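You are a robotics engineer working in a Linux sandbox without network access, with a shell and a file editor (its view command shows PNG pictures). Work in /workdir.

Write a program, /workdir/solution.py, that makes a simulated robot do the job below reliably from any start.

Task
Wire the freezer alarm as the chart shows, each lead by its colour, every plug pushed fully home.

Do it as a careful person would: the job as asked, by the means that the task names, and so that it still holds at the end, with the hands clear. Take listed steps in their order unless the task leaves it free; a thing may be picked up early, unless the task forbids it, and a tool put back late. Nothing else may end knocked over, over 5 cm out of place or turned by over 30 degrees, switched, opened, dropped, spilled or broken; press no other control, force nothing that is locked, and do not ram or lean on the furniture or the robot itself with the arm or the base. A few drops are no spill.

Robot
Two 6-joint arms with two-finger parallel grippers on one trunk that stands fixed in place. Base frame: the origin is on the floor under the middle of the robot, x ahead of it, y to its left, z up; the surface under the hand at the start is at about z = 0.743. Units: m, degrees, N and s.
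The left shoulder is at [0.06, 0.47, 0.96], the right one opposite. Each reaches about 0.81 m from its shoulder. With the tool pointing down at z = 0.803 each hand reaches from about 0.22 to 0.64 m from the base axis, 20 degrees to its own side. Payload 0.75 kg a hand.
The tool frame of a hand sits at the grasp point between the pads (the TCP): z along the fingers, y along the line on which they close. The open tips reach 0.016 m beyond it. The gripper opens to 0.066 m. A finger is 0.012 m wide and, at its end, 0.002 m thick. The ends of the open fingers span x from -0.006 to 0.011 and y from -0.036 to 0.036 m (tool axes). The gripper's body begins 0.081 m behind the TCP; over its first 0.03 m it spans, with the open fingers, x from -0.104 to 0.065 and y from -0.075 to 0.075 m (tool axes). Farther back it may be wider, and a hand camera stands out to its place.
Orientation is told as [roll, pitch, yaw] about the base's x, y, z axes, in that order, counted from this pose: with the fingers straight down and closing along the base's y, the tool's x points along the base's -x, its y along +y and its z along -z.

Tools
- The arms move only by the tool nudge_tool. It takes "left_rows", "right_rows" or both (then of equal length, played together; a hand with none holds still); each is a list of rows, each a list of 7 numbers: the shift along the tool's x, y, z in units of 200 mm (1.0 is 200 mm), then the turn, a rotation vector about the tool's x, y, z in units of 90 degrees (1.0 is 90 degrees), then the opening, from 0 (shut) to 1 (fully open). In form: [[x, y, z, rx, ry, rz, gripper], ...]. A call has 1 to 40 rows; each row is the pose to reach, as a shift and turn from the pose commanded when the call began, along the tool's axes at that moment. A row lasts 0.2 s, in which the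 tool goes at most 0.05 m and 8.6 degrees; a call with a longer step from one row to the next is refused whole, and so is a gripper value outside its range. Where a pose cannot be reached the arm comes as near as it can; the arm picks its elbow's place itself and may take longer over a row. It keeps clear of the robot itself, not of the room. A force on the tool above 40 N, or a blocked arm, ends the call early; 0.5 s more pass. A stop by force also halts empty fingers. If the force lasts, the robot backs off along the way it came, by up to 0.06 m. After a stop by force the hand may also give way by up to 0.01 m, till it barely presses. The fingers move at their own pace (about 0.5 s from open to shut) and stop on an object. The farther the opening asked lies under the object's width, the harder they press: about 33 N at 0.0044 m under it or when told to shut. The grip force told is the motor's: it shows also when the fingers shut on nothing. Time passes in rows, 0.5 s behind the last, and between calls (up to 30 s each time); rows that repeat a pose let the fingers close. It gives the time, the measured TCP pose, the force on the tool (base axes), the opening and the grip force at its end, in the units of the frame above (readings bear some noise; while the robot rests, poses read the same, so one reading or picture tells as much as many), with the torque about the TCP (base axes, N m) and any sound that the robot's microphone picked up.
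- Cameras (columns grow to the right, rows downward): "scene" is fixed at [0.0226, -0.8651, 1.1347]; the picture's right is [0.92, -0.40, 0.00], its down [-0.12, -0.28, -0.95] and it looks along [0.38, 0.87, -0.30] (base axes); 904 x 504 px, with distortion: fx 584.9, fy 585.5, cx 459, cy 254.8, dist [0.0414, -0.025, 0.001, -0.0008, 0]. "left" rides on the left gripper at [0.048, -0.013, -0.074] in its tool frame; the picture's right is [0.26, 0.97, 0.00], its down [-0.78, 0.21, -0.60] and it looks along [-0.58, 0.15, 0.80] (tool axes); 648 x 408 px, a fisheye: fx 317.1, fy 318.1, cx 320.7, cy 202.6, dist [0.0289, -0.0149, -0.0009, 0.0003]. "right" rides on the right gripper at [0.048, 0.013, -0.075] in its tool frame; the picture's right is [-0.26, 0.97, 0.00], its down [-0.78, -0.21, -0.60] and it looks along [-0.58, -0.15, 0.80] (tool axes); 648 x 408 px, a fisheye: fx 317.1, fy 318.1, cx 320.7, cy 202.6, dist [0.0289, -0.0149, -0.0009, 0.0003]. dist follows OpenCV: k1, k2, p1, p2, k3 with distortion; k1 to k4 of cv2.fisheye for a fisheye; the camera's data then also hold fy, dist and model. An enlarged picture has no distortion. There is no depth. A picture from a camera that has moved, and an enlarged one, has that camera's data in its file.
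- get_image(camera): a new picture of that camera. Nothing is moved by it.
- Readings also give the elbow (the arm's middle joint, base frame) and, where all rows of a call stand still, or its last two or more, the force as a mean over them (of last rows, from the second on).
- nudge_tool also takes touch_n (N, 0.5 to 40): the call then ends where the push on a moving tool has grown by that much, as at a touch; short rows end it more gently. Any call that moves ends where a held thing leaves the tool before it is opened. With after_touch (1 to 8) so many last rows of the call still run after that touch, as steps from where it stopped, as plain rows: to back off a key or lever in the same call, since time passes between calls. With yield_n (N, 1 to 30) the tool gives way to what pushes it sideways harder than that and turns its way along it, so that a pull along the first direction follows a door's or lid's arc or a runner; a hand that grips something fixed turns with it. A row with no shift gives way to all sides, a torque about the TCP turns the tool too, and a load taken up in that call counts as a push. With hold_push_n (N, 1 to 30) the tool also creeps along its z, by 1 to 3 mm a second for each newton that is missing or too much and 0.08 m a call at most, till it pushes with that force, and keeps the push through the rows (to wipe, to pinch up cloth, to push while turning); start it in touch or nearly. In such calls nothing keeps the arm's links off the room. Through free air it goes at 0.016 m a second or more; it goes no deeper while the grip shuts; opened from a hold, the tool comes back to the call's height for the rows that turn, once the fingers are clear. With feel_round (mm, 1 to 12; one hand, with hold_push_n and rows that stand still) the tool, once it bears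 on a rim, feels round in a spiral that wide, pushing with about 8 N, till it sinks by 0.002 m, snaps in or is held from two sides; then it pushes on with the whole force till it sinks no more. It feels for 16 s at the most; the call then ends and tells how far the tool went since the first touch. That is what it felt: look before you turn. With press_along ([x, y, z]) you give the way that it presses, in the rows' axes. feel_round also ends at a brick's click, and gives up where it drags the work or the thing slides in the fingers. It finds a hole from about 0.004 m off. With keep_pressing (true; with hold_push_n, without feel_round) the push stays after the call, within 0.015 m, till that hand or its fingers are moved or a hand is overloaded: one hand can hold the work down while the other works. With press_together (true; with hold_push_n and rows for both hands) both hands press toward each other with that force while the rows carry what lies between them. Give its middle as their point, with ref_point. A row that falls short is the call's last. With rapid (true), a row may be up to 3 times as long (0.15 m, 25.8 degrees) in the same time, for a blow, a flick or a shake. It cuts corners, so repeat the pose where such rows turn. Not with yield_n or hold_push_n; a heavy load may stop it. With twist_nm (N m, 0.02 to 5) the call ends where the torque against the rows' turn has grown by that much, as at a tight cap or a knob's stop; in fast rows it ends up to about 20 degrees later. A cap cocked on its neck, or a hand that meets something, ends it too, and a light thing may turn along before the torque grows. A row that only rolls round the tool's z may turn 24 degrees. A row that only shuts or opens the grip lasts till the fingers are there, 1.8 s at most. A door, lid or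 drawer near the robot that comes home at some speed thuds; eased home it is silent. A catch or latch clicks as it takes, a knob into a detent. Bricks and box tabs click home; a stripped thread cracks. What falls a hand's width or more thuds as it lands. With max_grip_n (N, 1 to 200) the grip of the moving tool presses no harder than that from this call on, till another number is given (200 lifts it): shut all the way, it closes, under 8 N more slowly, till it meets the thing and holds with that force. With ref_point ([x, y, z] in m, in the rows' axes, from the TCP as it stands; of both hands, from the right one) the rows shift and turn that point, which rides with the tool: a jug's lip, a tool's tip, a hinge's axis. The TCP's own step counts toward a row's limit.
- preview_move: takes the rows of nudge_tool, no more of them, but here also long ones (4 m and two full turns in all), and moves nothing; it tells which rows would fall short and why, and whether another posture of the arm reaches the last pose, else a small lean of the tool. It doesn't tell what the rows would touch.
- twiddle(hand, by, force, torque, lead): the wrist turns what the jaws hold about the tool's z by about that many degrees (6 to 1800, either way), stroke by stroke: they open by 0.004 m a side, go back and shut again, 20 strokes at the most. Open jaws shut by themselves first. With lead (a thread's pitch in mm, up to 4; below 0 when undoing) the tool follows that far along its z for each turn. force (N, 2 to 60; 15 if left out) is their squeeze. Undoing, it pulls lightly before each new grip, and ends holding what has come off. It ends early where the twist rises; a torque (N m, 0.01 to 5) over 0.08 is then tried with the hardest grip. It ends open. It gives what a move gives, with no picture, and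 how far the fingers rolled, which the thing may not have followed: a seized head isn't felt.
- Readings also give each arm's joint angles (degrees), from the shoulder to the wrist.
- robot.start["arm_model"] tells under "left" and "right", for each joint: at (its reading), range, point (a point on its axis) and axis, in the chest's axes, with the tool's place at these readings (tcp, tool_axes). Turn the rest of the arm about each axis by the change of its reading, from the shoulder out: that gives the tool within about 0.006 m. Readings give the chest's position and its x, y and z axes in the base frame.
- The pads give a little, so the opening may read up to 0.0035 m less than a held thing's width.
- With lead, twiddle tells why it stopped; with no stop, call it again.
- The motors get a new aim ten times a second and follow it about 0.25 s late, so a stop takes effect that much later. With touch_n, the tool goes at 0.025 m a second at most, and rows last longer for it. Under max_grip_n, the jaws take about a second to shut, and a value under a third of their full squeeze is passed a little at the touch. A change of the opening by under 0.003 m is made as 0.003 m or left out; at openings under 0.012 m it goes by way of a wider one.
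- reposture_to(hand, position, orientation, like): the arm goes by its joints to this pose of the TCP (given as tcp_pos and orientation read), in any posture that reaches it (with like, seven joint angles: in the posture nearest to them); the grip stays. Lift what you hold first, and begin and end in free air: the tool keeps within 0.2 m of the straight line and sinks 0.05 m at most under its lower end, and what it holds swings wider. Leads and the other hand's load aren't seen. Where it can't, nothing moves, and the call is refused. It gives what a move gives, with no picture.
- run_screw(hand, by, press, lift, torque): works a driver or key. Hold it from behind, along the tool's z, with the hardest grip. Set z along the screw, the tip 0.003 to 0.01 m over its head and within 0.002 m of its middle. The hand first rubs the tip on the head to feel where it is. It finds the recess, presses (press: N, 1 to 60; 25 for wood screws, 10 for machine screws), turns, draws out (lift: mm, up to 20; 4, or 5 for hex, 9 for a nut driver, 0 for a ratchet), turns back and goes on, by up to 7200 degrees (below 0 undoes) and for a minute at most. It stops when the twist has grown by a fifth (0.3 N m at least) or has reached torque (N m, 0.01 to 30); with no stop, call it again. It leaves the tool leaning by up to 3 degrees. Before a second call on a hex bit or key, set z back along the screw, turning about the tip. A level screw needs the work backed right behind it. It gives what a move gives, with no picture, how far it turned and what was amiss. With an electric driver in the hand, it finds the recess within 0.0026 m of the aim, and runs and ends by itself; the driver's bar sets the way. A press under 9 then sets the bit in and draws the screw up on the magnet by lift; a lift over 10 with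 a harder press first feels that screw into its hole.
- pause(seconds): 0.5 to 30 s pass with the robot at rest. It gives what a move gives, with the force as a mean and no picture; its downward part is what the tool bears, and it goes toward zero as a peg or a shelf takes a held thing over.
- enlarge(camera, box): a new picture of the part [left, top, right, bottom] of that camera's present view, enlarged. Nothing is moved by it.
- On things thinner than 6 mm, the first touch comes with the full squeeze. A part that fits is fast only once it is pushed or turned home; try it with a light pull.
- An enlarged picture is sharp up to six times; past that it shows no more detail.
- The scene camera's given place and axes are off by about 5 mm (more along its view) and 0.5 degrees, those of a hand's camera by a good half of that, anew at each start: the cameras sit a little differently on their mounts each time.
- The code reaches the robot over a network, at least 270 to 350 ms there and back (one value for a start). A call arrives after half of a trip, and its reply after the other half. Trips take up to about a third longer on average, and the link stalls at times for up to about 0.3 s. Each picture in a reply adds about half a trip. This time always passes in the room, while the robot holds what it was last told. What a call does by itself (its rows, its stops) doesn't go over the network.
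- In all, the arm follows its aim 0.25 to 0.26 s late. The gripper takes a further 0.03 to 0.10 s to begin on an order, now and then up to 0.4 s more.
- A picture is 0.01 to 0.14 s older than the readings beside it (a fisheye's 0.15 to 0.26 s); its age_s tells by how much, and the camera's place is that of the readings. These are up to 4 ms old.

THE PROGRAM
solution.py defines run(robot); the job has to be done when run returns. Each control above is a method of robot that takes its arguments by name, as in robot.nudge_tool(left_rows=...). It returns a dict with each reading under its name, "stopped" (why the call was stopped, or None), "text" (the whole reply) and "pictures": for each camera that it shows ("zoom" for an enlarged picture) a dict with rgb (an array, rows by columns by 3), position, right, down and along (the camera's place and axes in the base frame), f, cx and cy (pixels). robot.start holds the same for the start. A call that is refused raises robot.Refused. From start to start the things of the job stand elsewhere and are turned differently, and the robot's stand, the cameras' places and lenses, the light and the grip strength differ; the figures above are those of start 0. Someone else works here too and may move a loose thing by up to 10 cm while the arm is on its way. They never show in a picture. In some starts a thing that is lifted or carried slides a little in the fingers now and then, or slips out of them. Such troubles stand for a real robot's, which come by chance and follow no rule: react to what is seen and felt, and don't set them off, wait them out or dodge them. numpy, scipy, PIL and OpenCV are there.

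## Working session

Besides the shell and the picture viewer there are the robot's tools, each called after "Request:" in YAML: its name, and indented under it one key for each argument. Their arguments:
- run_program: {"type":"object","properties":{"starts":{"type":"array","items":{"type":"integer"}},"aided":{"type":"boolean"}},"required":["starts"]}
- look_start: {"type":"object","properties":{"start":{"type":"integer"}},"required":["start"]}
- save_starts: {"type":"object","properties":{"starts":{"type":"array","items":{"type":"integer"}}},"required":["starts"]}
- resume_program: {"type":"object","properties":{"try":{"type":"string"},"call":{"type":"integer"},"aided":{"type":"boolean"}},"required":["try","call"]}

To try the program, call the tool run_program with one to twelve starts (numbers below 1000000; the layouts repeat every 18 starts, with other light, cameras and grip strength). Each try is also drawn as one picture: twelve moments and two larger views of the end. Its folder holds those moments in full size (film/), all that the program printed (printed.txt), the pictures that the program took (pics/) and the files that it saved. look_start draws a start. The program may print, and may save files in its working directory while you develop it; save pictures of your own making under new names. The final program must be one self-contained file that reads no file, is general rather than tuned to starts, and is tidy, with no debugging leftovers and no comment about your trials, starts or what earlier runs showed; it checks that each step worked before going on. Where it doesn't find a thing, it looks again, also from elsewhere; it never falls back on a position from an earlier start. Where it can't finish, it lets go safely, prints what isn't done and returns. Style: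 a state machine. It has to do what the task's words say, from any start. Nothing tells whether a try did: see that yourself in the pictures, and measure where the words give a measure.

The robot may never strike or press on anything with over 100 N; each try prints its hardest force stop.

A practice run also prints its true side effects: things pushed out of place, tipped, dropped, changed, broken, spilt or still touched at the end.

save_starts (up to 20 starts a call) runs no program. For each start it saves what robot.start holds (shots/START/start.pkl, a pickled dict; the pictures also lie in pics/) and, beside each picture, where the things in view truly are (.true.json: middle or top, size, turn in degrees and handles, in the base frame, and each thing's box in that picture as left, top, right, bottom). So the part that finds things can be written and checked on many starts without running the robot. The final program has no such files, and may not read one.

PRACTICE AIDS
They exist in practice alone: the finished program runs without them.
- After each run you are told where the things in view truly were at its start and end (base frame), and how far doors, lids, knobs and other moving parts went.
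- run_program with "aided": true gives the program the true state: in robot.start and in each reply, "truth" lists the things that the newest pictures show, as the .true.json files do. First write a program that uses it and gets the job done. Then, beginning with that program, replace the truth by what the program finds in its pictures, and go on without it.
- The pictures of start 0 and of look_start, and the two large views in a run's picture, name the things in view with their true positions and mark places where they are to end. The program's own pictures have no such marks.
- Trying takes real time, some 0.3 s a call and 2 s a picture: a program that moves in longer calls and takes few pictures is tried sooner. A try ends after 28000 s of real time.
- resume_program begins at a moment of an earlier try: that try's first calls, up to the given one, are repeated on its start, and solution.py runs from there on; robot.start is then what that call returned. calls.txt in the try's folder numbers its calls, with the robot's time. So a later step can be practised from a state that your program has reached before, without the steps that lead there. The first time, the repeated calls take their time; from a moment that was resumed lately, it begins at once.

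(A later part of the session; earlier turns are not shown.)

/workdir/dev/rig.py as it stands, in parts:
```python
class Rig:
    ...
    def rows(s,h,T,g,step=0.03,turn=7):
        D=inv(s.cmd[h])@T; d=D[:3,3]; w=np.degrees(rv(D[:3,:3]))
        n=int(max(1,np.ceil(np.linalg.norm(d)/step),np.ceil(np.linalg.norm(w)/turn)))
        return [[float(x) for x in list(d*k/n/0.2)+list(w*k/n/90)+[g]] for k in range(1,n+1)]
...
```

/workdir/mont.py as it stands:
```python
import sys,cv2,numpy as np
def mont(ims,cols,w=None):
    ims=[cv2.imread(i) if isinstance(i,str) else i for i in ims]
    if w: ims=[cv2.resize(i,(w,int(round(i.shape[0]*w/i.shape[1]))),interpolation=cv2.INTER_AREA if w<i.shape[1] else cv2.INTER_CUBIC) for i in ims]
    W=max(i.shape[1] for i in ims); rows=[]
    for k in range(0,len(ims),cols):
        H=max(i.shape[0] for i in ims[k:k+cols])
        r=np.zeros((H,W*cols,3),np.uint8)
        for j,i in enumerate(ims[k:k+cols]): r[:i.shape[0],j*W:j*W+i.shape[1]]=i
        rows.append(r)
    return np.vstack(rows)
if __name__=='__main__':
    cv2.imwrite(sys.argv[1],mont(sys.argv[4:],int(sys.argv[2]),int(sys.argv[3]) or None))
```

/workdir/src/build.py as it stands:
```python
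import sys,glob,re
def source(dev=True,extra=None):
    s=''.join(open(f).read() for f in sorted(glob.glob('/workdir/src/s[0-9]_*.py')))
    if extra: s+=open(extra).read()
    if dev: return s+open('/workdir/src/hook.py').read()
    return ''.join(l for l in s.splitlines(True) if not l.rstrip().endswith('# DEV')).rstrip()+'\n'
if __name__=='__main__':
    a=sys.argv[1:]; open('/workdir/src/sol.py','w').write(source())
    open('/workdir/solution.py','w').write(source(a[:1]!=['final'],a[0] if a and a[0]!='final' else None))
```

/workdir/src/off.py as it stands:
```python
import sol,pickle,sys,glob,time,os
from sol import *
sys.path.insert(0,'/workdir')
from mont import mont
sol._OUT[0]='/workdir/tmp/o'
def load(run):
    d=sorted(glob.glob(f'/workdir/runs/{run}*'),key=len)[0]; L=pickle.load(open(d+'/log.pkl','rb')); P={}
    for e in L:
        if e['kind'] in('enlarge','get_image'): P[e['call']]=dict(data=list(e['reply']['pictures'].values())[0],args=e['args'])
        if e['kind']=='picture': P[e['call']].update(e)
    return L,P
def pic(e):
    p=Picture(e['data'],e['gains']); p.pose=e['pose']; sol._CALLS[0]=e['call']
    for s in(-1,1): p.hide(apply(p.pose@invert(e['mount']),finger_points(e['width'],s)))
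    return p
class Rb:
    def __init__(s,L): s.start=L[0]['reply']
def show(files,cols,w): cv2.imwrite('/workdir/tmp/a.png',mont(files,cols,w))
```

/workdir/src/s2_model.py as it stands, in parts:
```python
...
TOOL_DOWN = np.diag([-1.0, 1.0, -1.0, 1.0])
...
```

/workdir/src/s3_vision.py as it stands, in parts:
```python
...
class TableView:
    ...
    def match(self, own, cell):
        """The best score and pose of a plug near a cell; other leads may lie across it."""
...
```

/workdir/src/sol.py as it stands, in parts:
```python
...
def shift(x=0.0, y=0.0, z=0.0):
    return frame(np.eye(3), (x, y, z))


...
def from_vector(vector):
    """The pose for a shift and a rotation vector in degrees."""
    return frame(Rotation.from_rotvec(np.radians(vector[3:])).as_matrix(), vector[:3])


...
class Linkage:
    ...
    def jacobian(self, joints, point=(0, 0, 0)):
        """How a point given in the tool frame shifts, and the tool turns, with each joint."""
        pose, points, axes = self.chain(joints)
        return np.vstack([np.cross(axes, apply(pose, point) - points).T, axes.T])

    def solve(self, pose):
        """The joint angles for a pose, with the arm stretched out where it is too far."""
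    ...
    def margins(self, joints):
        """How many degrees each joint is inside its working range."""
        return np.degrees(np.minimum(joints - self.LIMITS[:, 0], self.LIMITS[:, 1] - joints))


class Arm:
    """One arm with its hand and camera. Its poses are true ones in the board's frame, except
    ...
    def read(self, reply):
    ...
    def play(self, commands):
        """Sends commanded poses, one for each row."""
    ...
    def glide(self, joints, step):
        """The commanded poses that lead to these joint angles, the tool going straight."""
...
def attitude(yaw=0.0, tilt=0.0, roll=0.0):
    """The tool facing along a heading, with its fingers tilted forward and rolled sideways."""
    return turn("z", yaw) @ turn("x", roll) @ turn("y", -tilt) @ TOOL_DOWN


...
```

```bash
cd /workdir/src && cat > t12.py <<'E'
from off import *
import re
def steps(run,pat=r'#(\d+)   (?:step|descend) (.*)'):
    L,P=load(run)
    rb=Rb(L); arms={n:Arm(rb,n) for n in('left','right')}
    lines=open(f'/workdir/runs/{run}/printed.txt').read().split('\n')
    notes={int(m[1]):m[2] for m in (re.match(pat,l) for l in lines) if m}
    for e in L:
        if e['kind']!='nudge_tool': continue
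        n='left' if 'left_rows' in e['args'] else 'right'; a=arms[n]; rows=e['args'][n+'_rows']; r=np.array(rows[-1])
        j0=a.joints; c0=a.linkage.solve(a.command)
        a.command=a.command@from_vector(np.r_[r[:3]*200,r[3:6]*90]); a.read(e['reply'])
        if e['call'] in notes: yield e['call'],n,notes[e['call']],np.degrees(a.linkage.solve(a.command)-c0),np.degrees(a.joints-j0),np.degrees(a.lag),len(rows)
        if e['reply']['stopped']: a.command=a.reading
if __name__=='__main__':
  for c,n,t,dc,dj,lag,k in steps(sys.argv[1]):
    if int(sys.argv[2])<=c<=int(sys.argv[3]): print(c,t[:28].ljust(28),'dc',dc[:5],'dj',dj[:5],'lag',lag[:5],k)
E
python3 t12.py 016_start17 360 404;  python3 t12.py 016_start17 770 790; python3 t12.py 016_start17 124 176
```

```text
364 -15 [-15.54  -0.88  -1.95]   dc [ 0.43  0.71 -0.22  5.52 -0.29] dj [ 0.54  0.89 -0.35  4.96 -0.57] lag [ 0.24  0.96 -0.45  1.37  0.31] 3
365 -12 [-11.91  -0.28  -0.98]   dc [ 0.46  0.1  -0.48 -0.35 -0.1 ] dj [ 0.41  0.13 -0.5  -0.16  0.05] lag [ 0.29  0.93 -0.43  1.17  0.16] 1
366 -9 [-9.4   1.11 -1.1 ]       dc [ 0.32  0.22 -0.45 -0.2  -0.08] dj [ 0.44  0.18 -0.3   0.01 -0.07] lag [ 0.17  0.96 -0.58  0.97  0.15] 1
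368 -6.50 [-7.07 -0.12 -1.09]    dc [ 0.32  0.25 -0.66 -0.51 -0.02] dj [ 0.13  0.34 -0.64 -0.44  0.04] lag [ 0.35  0.88 -0.59  0.9   0.09] 1
369 -4 [-3.9  -0.42 -1.3 ]       dc [ 0.34  0.19 -0.52 -0.36 -0.06] dj [ 0.25  0.36 -0.63 -0.35  0.07] lag [ 0.45  0.7  -0.48  0.9  -0.04] 1
370 -1.50 [-1.75 -0.61 -1.3 ]    dc [ 0.28  0.16 -0.42 -0.28 -0.05] dj [ 0.26  0.16 -0.34 -0.13 -0.16] lag [ 0.47  0.71 -0.56  0.75  0.07] 1
379 -15 [-15.95   0.77  -0.46]   dc [ 1.13  1.62 -1.2   1.41 -0.65] dj [ 0.91  0.28 -0.2   1.52 -0.4 ] lag [ 0.16  1.07 -0.67  0.79  0.2 ] 3
380 -12 [-11.96  -1.42  -0.43]   dc [ 0.35  0.34 -0.67 -0.37 -0.06] dj [ 0.16  0.44 -0.82 -0.24 -0.03] lag [ 0.35  0.97 -0.52  0.66  0.17] 1
381 -9 [-9.86 -0.36 -1.83]       dc [ 0.45  0.19 -0.44 -0.16 -0.14] dj [ 0.38  0.39 -0.36 -0.03 -0.12] lag [ 0.41  0.77 -0.61  0.53  0.15] 1
383 -6.50 [-6.02 -0.11 -0.9 ]    dc [ 0.47  0.21 -0.48 -0.19 -0.14] dj [ 0.53  0.12 -0.49 -0.07 -0.16] lag [ 0.36  0.85 -0.6   0.4   0.18] 1
384 -4 [-4.5   0.61 -1.02]       dc [ 0.23  0.09 -0.35 -0.33 -0.03] dj [ 0.28  0.1  -0.17  0.05 -0.11] lag [ 0.3   0.84 -0.79  0.03  0.26] 1
385 -1.50 [-1.49  0.   -0.1 ]    dc [ 0.29  0.22 -0.56 -0.43 -0.04] dj [ 0.26  0.1  -0.54 -0.57 -0.04] lag [ 0.34  0.96 -0.81  0.17  0.26] 1
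394 -15 [-16.06   0.28   0.6 ]   dc [ 1.42  1.69 -2.76 -7.04  0.14] dj [ 1.09  0.32 -1.81 -7.01  0.1 ] lag [ 0.14  0.93 -0.53  0.51  0.49] 3
395 -12 [-12.14   0.02   0.68]   dc [ 0.39  0.3  -0.72 -0.47 -0.01] dj [ 0.35  0.37 -0.77 -0.57  0.1 ] lag [ 0.19  0.86 -0.47  0.61  0.37] 1
396 -9 [-9.6   0.51  0.31]       dc [ 0.32  0.24 -0.55 -0.34 -0.02] dj [ 0.36  0.26 -0.43 -0.29 -0.05] lag [ 0.16  0.84 -0.6   0.56  0.4 ] 1
398 -6.50 [-6.58  0.7   0.68]    dc [ 0.33  0.18 -0.53 -0.4  -0.01] dj [ 0.32  0.19 -0.55 -0.48  0.06] lag [ 0.18  0.84 -0.58  0.64  0.34] 1
399 -4 [-3.8   0.66  0.45]       dc [ 0.22  0.2  -0.5  -0.37  0.02] dj [ 0.29  0.28 -0.48 -0.19 -0.05] lag [ 0.11  0.76 -0.6   0.46  0.41] 1
400 -1.50 [-1.2   0.3   1.05]    dc [ 0.23  0.18 -0.42 -0.28 -0.  ] dj [ 0.24  0.12 -0.45 -0.38 -0.02] lag [ 0.09  0.82 -0.57  0.57  0.43] 1
776 -15 [-14.45   0.5   -1.43]   dc [-0.5   2.2  -0.91 -2.6  -0.73] dj [-0.08  0.71 -0.23 -2.5  -0.55] lag [-0.1  -0.2  -0.19 -0.28  0.59] 3
777 -12 [-12.45  -0.32  -3.42]   dc [ 0.41  0.63 -1.3   2.92  1.58] dj [ 0.05  0.8  -1.42  2.79  1.31] lag [ 0.26 -0.37 -0.08 -0.15  0.86] 1
778 -9 [-9.78  0.67 -2.88]       dc [-0.45  0.34 -0.7   0.46 -0.11] dj [-0.03  0.23 -0.7   0.89  0.19] lag [-0.16 -0.25 -0.08 -0.58  0.57] 2
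780 -6.50 [-6.88  0.16 -2.65]    dc [-0.33  0.32 -0.63  0.43 -0.06] dj [-0.35  0.28 -0.59  0.4  -0.12] lag [-0.13 -0.21 -0.12 -0.56  0.63] 1
781 -4 [-3.89  1.04 -2.79]       dc [-0.17  0.31 -0.61  0.47  0.03] dj [-0.09  0.34 -0.64  0.39 -0.05] lag [-0.22 -0.24 -0.09 -0.48  0.71] 1
782 -1.50 [-2.1   0.08 -3.29]    dc [-0.18  0.24 -0.5   0.4   0.01] dj [-0.23  0.26 -0.45  0.48  0.04] lag [-0.17 -0.26 -0.15 -0.56  0.67] 1
125 -15 [-16.12   1.05  -2.55]   dc [ 0.61  0.91 -2.68 -0.8   1.41] dj [ 0.63  1.03 -2.18 -0.92  1.24] lag [ 0.13  0.32 -0.29 -0.03 -0.14] 3
126 -12 [-12.65   0.78  -1.22]   dc [ 0.32  0.4  -1.05 -0.31  0.49] dj [ 0.29  0.32 -0.91 -0.29  0.51] lag [ 0.15  0.41 -0.42 -0.05 -0.16] 2
127 -9 [-8.28  0.33 -0.38]       dc [ 0.31  0.4  -0.94 -0.27  0.4 ] dj [ 0.37  0.46 -1.09 -0.31  0.45] lag [ 0.09  0.34 -0.27 -0.01 -0.22] 1
129 -6.50 [-6.43 -0.39  1.44]    dc [ 0.1  -0.39  0.93  1.41 -1.23] dj [ 0.11  0.03 -0.13  0.63 -0.39] lag [ 0.08 -0.09  0.79  0.78 -1.06] 1
130 -4 [-4.11  0.59 -0.79]       dc [ 0.24  0.72 -1.1  -0.21  0.26] dj [ 0.23  0.38 -0.31  0.01 -0.01] lag [ 0.09  0.25 -0.    0.56 -0.78] 1
131 -1.50 [-1.01 -0.08 -1.25]    dc [ 0.22  0.25 -0.44 -0.13  0.09] dj [ 0.21  0.4  -0.6   0.07 -0.06] lag [ 0.09  0.1   0.16  0.36 -0.63] 1
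140 -15 [-15.12   1.45  -0.99]   dc [ 1.45  0.27 -2.79 -4.54  2.44] dj [ 1.15  0.02 -1.43 -4.07  1.8 ] lag [ 0.08 -1.35 -0.48 -0.16  0.13] 3
141 -12 [-12.32  -1.39   1.32]   dc [ 0.27  1.11  0.06  0.27 -1.18] dj [ 0.16  0.08 -0.41 -0.04 -0.56] lag [ 0.19 -0.32 -0.01  0.15 -0.49] 3
142 -9 [-8.16 -1.04  4.1 ]       dc [ 0.32  0.39 -0.56 -0.16  0.05] dj [ 0.35 -0.09 -0.26  0.02 -0.12] lag [ 0.15  0.16 -0.31 -0.03 -0.31] 1
144 -6.50 [-6.98 -1.53  4.78]    dc [ 0.24  0.38 -0.34 -0.07 -0.11] dj [ 0.15  0.06 -0.2   0.01 -0.09] lag [ 0.24  0.48 -0.44 -0.11 -0.33] 1
145 -4 [-3.16  0.36  1.64]       dc [ 0.29  0.47 -0.45 -0.09 -0.12] dj [ 0.43  0.42 -0.21 -0.05 -0.24] lag [ 0.1   0.53 -0.69 -0.16 -0.2 ] 1
146 -1.50 [-1.78 -0.11  0.95]    dc [ 0.19  0.24 -0.34 -0.1   0.03] dj [ 0.11  0.28 -0.41 -0.11  0.05] lag [ 0.18  0.49 -0.62 -0.14 -0.22] 1
155 -15 [-14.53  -0.22   0.04]   dc [ 0.66 -0.45  0.19 -0.31  0.02] dj [ 0.41 -0.22 -0.02 -0.13  0.  ] lag [ 0.09 -1.93  1.17  0.06 -0.67] 2
156 -12 [-13.32  -0.3    0.28]   dc [ 0.25  0.96 -0.81 -0.04 -0.23] dj [ 0.14 -0.01  0.01 -0.1  -0.24] lag [ 0.19 -0.96  0.35  0.12 -0.65] 2
157 -9 [-9.62  0.84  0.82]       dc [ 0.39  0.53 -0.24 -0.04 -0.4 ] dj [ 0.36 -0.04  0.08  0.14 -0.43] lag [ 0.23 -0.39  0.03 -0.06 -0.63] 2
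159 -6.50 [-5.15  1.23  4.94]    dc [-0.55  0.61 -0.56  2.81  0.34] dj [-0.14  0.04 -0.09  2.8  -0.26] lag [-0.18  0.18 -0.44 -0.06 -0.03] 1
160 -4 [-4.39 -0.38  4.63]       dc [ 0.36  0.4  -0.41 -0.12 -0.12] dj [ 0.    0.28 -0.43 -0.01 -0.05] lag [ 0.17  0.31 -0.42 -0.17 -0.09] 1
161 -1.50 [-1.63 -0.2   3.25]    dc [ 0.25  0.41 -0.52 -0.12  0.  ] dj [ 0.21  0.45 -0.59  0.03  0.13] lag [ 0.21  0.27 -0.36 -0.32 -0.22] 1
170 -15 [-15.98  -0.1   -1.24]   dc [ 0.93  0.3   0.55  0.01 -1.12] dj [ 0.55 -0.    0.7   0.02 -1.13] lag [ 0.07 -1.43  0.92  0.54 -0.81] 3
171 -12 [-12.46   0.33  -0.64]   dc [ 0.37  1.23 -0.81  0.04 -0.53] dj [ 0.35  0.05 -0.13 -0.05 -0.33] lag [ 0.1  -0.24  0.25  0.63 -1.01] 3
172 -9 [-7.76 -1.29  2.83]       dc [ 0.29  0.37 -0.59 -0.19  0.1 ] dj [ 0.32  0.13 -0.77 -0.03 -0.03] lag [ 0.07 -0.    0.43  0.47 -0.88] 1
174 -6.50 [-6.37 -1.1   1.17]    dc [ 0.37  1.23 -2.9  -2.55  3.27] dj [ 0.37  0.89 -2.16 -2.15  2.18] lag [ 0.06  0.34 -0.31  0.07  0.21] 1
175 -4 [-4.92  0.45 -0.75]       dc [ 0.24  0.29 -0.32 -0.09 -0.05] dj [ 0.21  0.19 -0.05 -0.1   0.02] lag [ 0.1   0.43 -0.57  0.08  0.13] 1
176 -1.50 [-1.72 -0.43  0.2 ]    dc [ 0.3   0.41 -0.76 -0.21  0.22] dj [ 0.26  0.32 -0.81 -0.26  0.2 ] lag [ 0.15  0.52 -0.52  0.13  0.15] 1
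```

```bash
cd /workdir/src && cat > t13.py <<'E'
from off import *
import re
def moves(run):
    L,P=load(run)
    rb=Rb(L); arms={n:Arm(rb,n) for n in('left','right')}; seg=Counter()
    lines=open(f'/workdir/runs/{run}/printed.txt').read().split('\n')
    marks=[(int(m[1]),m[2]) for m in (re.match(r'#(\d+) STATE (\w+)',l) for l in lines) if m]
    out={}
    for e in L:
        if e['kind']!='nudge_tool': continue
        n='left' if 'left_rows' in e['args'] else 'right'; a=arms[n]; rows=e['args'][n+'_rows']
        f=lambda r:a.command@from_vector(np.r_[np.array(r[:3])*200,np.array(r[3:6])*90])
        j0=a.joints; c1=a.linkage.solve(f(rows[-2]) if len(rows)>1 else a.command)
        a.command=f(rows[-1]); a.read(e['reply']); last=np.degrees(a.linkage.solve(a.command)-c1)
        s=[s for k,s in marks if k<e['call']][-1]; dj=np.degrees(a.joints-j0)
        if e['reply']['stopped']: a.command=a.reading; seg[n]+=1
        elif s not in('push','release','regrip','back_off','recover') and 'short' not in e['reply']['text'] and a.joints[4]>np.radians(20):
            out.setdefault((n,seg[n]),[]).append((a.joints,np.degrees(a.lag),np.sign(dj)*(abs(dj)>.25)*(np.sign(last)==np.sign(dj))*(abs(last)>.15),a.linkage.jacobian(a.joints),a.reading[:3,3],abs(last)))
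    return out
for run in sys.argv[1:]:
  for k,v in moves(run).items():
    if len(v)<100: continue
    q,lag,sg,J,p,sp=map(np.array,zip(*v)); G=-J[:,2,:]/500; Ji=np.linalg.inv(J)
    def res(x,useE=1):
        tw=np.c_[x[:3]+np.cross(np.radians(x[3:6]),p-p[0]),np.tile(np.radians(x[3:6]),(len(p),1))]*useE
        pred=np.degrees(np.einsum('nij,nj->ni',Ji,tw))+sg*(x[6:12]+x[12:18]*abs(G))+x[18:24]*G
        return np.r_[((lag-pred)*abs(sg)).ravel(),x*1e-2]
    print(run,k,len(v))
    for u in(0,1):
        r=least_squares(res,np.zeros(24),args=(u,),loss='soft_l1',f_scale=.2); R=r.fun[:-24].reshape(-1,6)
        print('  E',r.x[:6],'fr',r.x[6:12],r.x[12:17],'sag',r.x[18:23],'mad',np.array([np.median(abs(R[sg[:,i]!=0,i])) for i in range(6)]))
E
python3 t13.py 016_start0 016_start17
```

```text
016_start0 ('left', 0) 320
  E [0. 0. 0. 0. 0. 0.] fr [0.25 0.34 3.09 0.16 0.18 0.44] [-0.    0.46 -5.11 -2.31  2.81] sag [-0.   -0.99  2.83 -3.54  0.38] mad [0.2  0.17 0.52 0.4  0.69 0.74]
  E [-5.88  2.23 -8.15  0.68  1.53  0.43] fr [ 0.18 -0.28  0.15  0.3   0.27  0.28] [ 0.    1.14  0.46 -0.43 -0.36] sag [-0.   -1.15 -0.7  -2.14 -0.79] mad [0.12 0.17 0.15 0.15 0.17 0.23]
016_start0 ('right', 6) 102
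  E [0. 0. 0. 0. 0. 0.] fr [ 0.03 -1.16  1.76  0.12 -0.37  0.15] [ 0.    2.22 -3.12  4.35  3.23] sag [-0.   -0.89 -0.58 10.76 -3.93] mad [0.69 0.24 0.66 0.83 1.07 0.89]
  E [-4.43  2.57 -0.3  -0.93  1.55 -0.49] fr [ 0.17 -0.05  0.41  0.22  0.2   0.25] [-0.    0.93  0.11  0.28 -0.  ] sag [ 0.   -0.99 -0.46 -2.03 -0.21] mad [0.1  0.14 0.09 0.18 0.14 0.22]
016_start0 ('right', 8) 213
  E [0. 0. 0. 0. 0. 0.] fr [ 0.15 -0.46  1.38 -0.06  0.51  0.18] [-0.    1.26 -2.29  4.53 -8.54] sag [-0.   -0.66 -0.26  6.13  5.34] mad [0.71 0.25 0.45 0.69 0.83 0.73]
  E [-4.72  1.9  -1.06 -0.72  1.14 -0.38] fr [ 0.17 -0.1   0.12  0.24  0.18  0.23] [-0.    0.97  0.63  0.2   0.46] sag [ 0.   -0.87 -0.73 -1.61 -0.58] mad [0.1  0.11 0.11 0.15 0.11 0.19]
016_start17 ('right', 0) 378
  E [0. 0. 0. 0. 0. 0.] fr [ 0.15 -0.71  0.32 -0.05  0.33  0.32] [ 0.    1.45 -0.01  2.   -1.43] sag [ 0.   -0.8  -0.29 -0.15 -1.08] mad [0.1  0.17 0.18 0.28 0.48 0.35]
  E [ 0.19  0.75 -1.96 -0.71  0.44 -0.24] fr [ 0.15 -0.04  0.34  0.26  0.19  0.25] [ 0.    0.85  0.16 -0.73  0.63] sag [-0.   -1.14 -0.44 -1.62 -0.61] mad [0.09 0.12 0.13 0.21 0.18 0.26]
016_start17 ('right', 2) 293
  E [0. 0. 0. 0. 0. 0.] fr [-0.03 -0.17 -0.38 -0.41  2.02  0.75] [ -0.     0.77   0.12   8.5  -20.77] sag [ 0.   -1.36 -0.88  8.18  7.63] mad [0.56 0.42 0.33 0.69 1.3  1.12]
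  E [-3.48  1.77  2.51 -1.    0.86 -0.23] fr [0.15 0.26 0.19 0.17 0.2  0.17] [ 0.    0.39  0.39 -0.49  0.56] sag [ 0.   -0.78 -0.71 -2.5  -0.72] mad [0.1  0.15 0.14 0.2  0.13 0.27]
016_start17 ('left', 4) 120
  E [0. 0. 0. 0. 0. 0.] fr [ 0.23  0.33  0.54  0.05 -0.13  0.06] [  0.    -0.16  -0.06 -13.55   7.82] sag [ -0.     0.49  -0.97 -13.69   6.27] mad [0.35 0.17 0.14 0.28 0.42 0.47]
  E [-2.08 -0.98 -3.27  0.96  0.87  0.13] fr [0.17 0.08 0.28 0.17 0.21 0.19] [0.   0.61 0.52 2.05 0.59] sag [ 0.   -0.88 -0.69 -0.34 -0.96] mad [0.14 0.16 0.14 0.12 0.11 0.17]
```

```bash
cd /workdir/src && cat > e3.py <<'E'
def run(robot):
    rng=np.random.default_rng(1)
    for n in('left','right'):
        a=Arm(robot,n)
        goal=shift(250,260*a.side,1030)@attitude(0,25)
        r=robot.reposture_to(hand=n,position=(goal[:3,3]/1000).tolist(),orientation=Rotation.from_matrix((goal@TOOL_DOWN)[:3,:3]).as_euler('xyz',degrees=True).tolist(),like=list(robot.start[n+'_joint angles']))
        a.read(r); a.command=goal
        print([l for l in r['text'].split('\n') if not l.startswith(('left_','right_','chest'))],np.degrees(a.lag))
        v=[]
        for i in range(30):
            p=shift(rng.uniform(250,430),rng.uniform(150,480)*a.side,rng.uniform(960,1030))@attitude(rng.uniform(-70,70),rng.uniform(0,30))
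            q=a.linkage.solve(p)
            if a.linkage.margins(q).min()<8: continue
            j0=a.joints; a.play(a.glide(q,30)); v.append((np.degrees(a.lag),np.sign(a.joints-j0)*(abs(a.joints-j0)>.05),a.linkage.jacobian(a.joints),a.reading[:3,3]))
        a.play(a.glide(a.linkage.solve(shift(270,430*a.side,1030)@attitude(0,15)),30))
        lag,sg,J,p=map(np.array,zip(*v)); G=-J[:,2,:]/500; Ji=np.linalg.inv(J)
        def res(x):
            tw=np.c_[x[:3]+np.cross(np.radians(x[3:6]),p-goal[:3,3]),np.tile(np.radians(x[3:6]),(len(p),1))]
            pred=np.degrees(np.einsum('nij,nj->ni',Ji,tw))+sg*(np.array([.16,0,.25,.22,.2,.23])+np.array([0,.9,.35,0,0,0])*abs(G))+np.array([0,-1,-.65,-2,-.7,0])*G
            return ((lag-pred)*abs(sg)).ravel()
        r=least_squares(res,np.zeros(6),loss='soft_l1',f_scale=.2); print(n,len(v),r.x,np.median(abs(r.fun[r.fun!=0])))
E
python3 build.py e3.py
```

```text
(no output)
```

Request:
run_program:
  starts: [0]
  aided: true

```text
start 0: the program ran to its end; ended at 190 s after 68 calls; force stops 0; side effects: none; picture: runs/024_start0/film.png
truly, at the start (base frame, m): green lead middle [0.351, -0.156, 0.746]; green plug middle [0.368, 0.098, 0.749], turned -4.0 degrees; green plug middle [0.334, -0.409, 0.749], turned 176.0 degrees; yellow lead middle [0.437, 0.157, 0.746]; yellow plug middle [0.468, 0.369, 0.749], turned -8.0 degrees; yellow plug middle [0.406, -0.055, 0.749], turned 172.0 degrees; purple lead middle [0.46, -0.188, 0.746]; purple plug middle [0.478, 0.065, 0.749], turned -4.0 degrees; purple plug middle [0.444, -0.441, 0.749], turned 176.0 degrees; orange lead middle [0.351, 0.079, 0.746]; orange plug middle [0.426, 0.373, 0.749], turned -14.0 degrees; orange plug middle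 [0.276, -0.216, 0.749], turned 166.0 degrees; red lead middle [0.463, -0.021, 0.746]; red plug middle [0.522, 0.224, 0.749], turned -14.0 degrees; red plug middle [0.403, -0.266, 0.749], turned 166.0 degrees
truly, at the end (base frame, m): green lead middle [0.351, -0.156, 0.746]; green plug middle [0.368, 0.098, 0.749], turned -4.0 degrees; green plug middle [0.334, -0.409, 0.749], turned 176.0 degrees; yellow lead middle [0.437, 0.157, 0.746]; yellow plug middle [0.468, 0.369, 0.749], turned -8.0 degrees; yellow plug middle [0.406, -0.055, 0.749], turned 172.0 degrees; purple lead middle [0.46, -0.188, 0.746]; purple plug middle [0.478, 0.065, 0.749], turned -4.0 degrees; purple plug middle [0.444, -0.441, 0.749], turned 176.0 degrees; orange lead middle [0.351, 0.079, 0.746]; orange plug middle [0.426, 0.373, 0.749], turned -14.0 degrees; orange plug middle [0.276, -0.216, 0.749], turned 166.0 degrees; red lead middle [0.463, -0.021, 0.746]; red plug middle [0.522, 0.224, 0.749], turned -14.0 degrees; red plug middle [0.403, -0.266, 0.749], turned 166.0 degrees
['time_s: 1.9'] [-0.33 -0.97  0.15  0.66 -0.4  -0.32]
left 30 [ 0.14 -0.18  0.29 -0.08 -0.02 -0.01] 0.11312233660985205
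['time_s: 93.0'] [ 0.26 -1.14  0.25 -0.62 -0.42  0.3 ]
right 30 [ 0.38  0.01  0.32  0.06 -0.03  0.03] 0.10819381335545636
real 115 cpu 1
```

```bash
cd /workdir/src && cat > t8.py <<'E'
from off import *
L,P=load('016_start17')
for e in L:
    if 2150<=e['call']<=2160 and e['kind']=='nudge_tool':
        r=e['reply']; print(e['call'],list(e['args'])[0],r['left_tcp_pos'],r['left_orientation'],r['left_joint angles'],r['left_elbow'],r['right_tcp_pos'],[l for l in r['text'].split('\n') if 'leant' in l])
E
python3 t8.py; awk -F'[# ]' '$2>=96 && $2<=104' ../runs/016_start0/printed.txt | grep -v 'stops so'| cut -c1-170; cd ..; python3 mont.py tmp/a.png 3 500 runs/016_start0/fit_0096_P.jpg runs/016_start0/fit_010[0-4]_P.jpg runs/016_start0/fit_012[0-9]_P.jpg
```

```text
2150 right_rows [0.2612, 0.4293, 1.0333] [-1.7, -11.5, 2.5] [12.8, -37.3, 0.0, 128.4, -1.4, 77.4, 15.2] [-0.0711, 0.5001, 1.2351] [0.2722, -0.4521, 0.9422] []
2152 right_rows [0.2612, 0.4293, 1.0333] [-1.7, -11.5, 2.5] [12.8, -37.3, 0.0, 128.4, -1.4, 77.4, 15.2] [-0.0711, 0.5001, 1.2351] [0.281, -0.4442, 1.041] []
2153 left_rows [0.1929, 0.4029, 0.9402] [0.8, 1.9, 8.7] [26.2, -35.9, 0.0, 145.0, 0.5, 72.9, 34.7] [-0.0551, 0.5261, 1.238] [0.2809, -0.4444, 1.0413] []
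2155 left_rows [0.1919, 0.4125, 0.9378] [-0.5, -20.7, 10.4] [47.7, -52.1, 0.0, 154.9, -18.7, 66.6, 63.8] [-0.075, 0.618, 1.1911] [0.2809, -0.4444, 1.0414] ['the left upper arm leant on something, up to 16 N']
2157 left_rows [0.2619, 0.4239, 1.0338] [-0.9, -11.2, 1.8] [15.1, -36.6, 0.0, 127.9, -2.4, 77.7, 17.0] [-0.067, 0.5041, 1.2361] [0.2809, -0.4443, 1.0414] ['the left upper arm leant on something, up to 19 N']
2158 right_rows [0.2624, 0.4236, 1.0344] [-1.0, -11.2, 1.8] [15.1, -36.5, 0.0, 127.7, -2.3, 77.8, 17.0] [-0.0659, 0.504, 1.2371] [0.2336, -0.1218, 0.9428] []
2160 right_rows [0.2624, 0.4236, 1.0344] [-1.0, -11.2, 1.8] [15.1, -36.5, 0.0, 127.7, -2.3, 77.8, 17.0] [-0.0659, 0.504, 1.2371] [0.234, -0.1175, 0.9468] []
#96 labels -380 support 1.00 moved [-0.2   0.29  0.54  0.02 -0.31 -0.13]
#96 plug red support 0.94 filled 0.98 moved [-1.06  0.01  1.01 -0.    3.29 -0.49]
#96 SEATED the BATTERY box [-1.06  0.01  1.01 -0.    3.29 -0.49]
#96 STATE regrip
#102 plug red support 0.19 filled 1.00 moved [-1.98  0.39 -2.46  0.    0.65  1.03]
#102 STATE recover
#102 STATE lay_down
#103   reply ['stopped in row 4 (right hand): the held thing left the tool; the commanded pose is now the measured one']
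#103 STATE recover
#104 STATE scan
```

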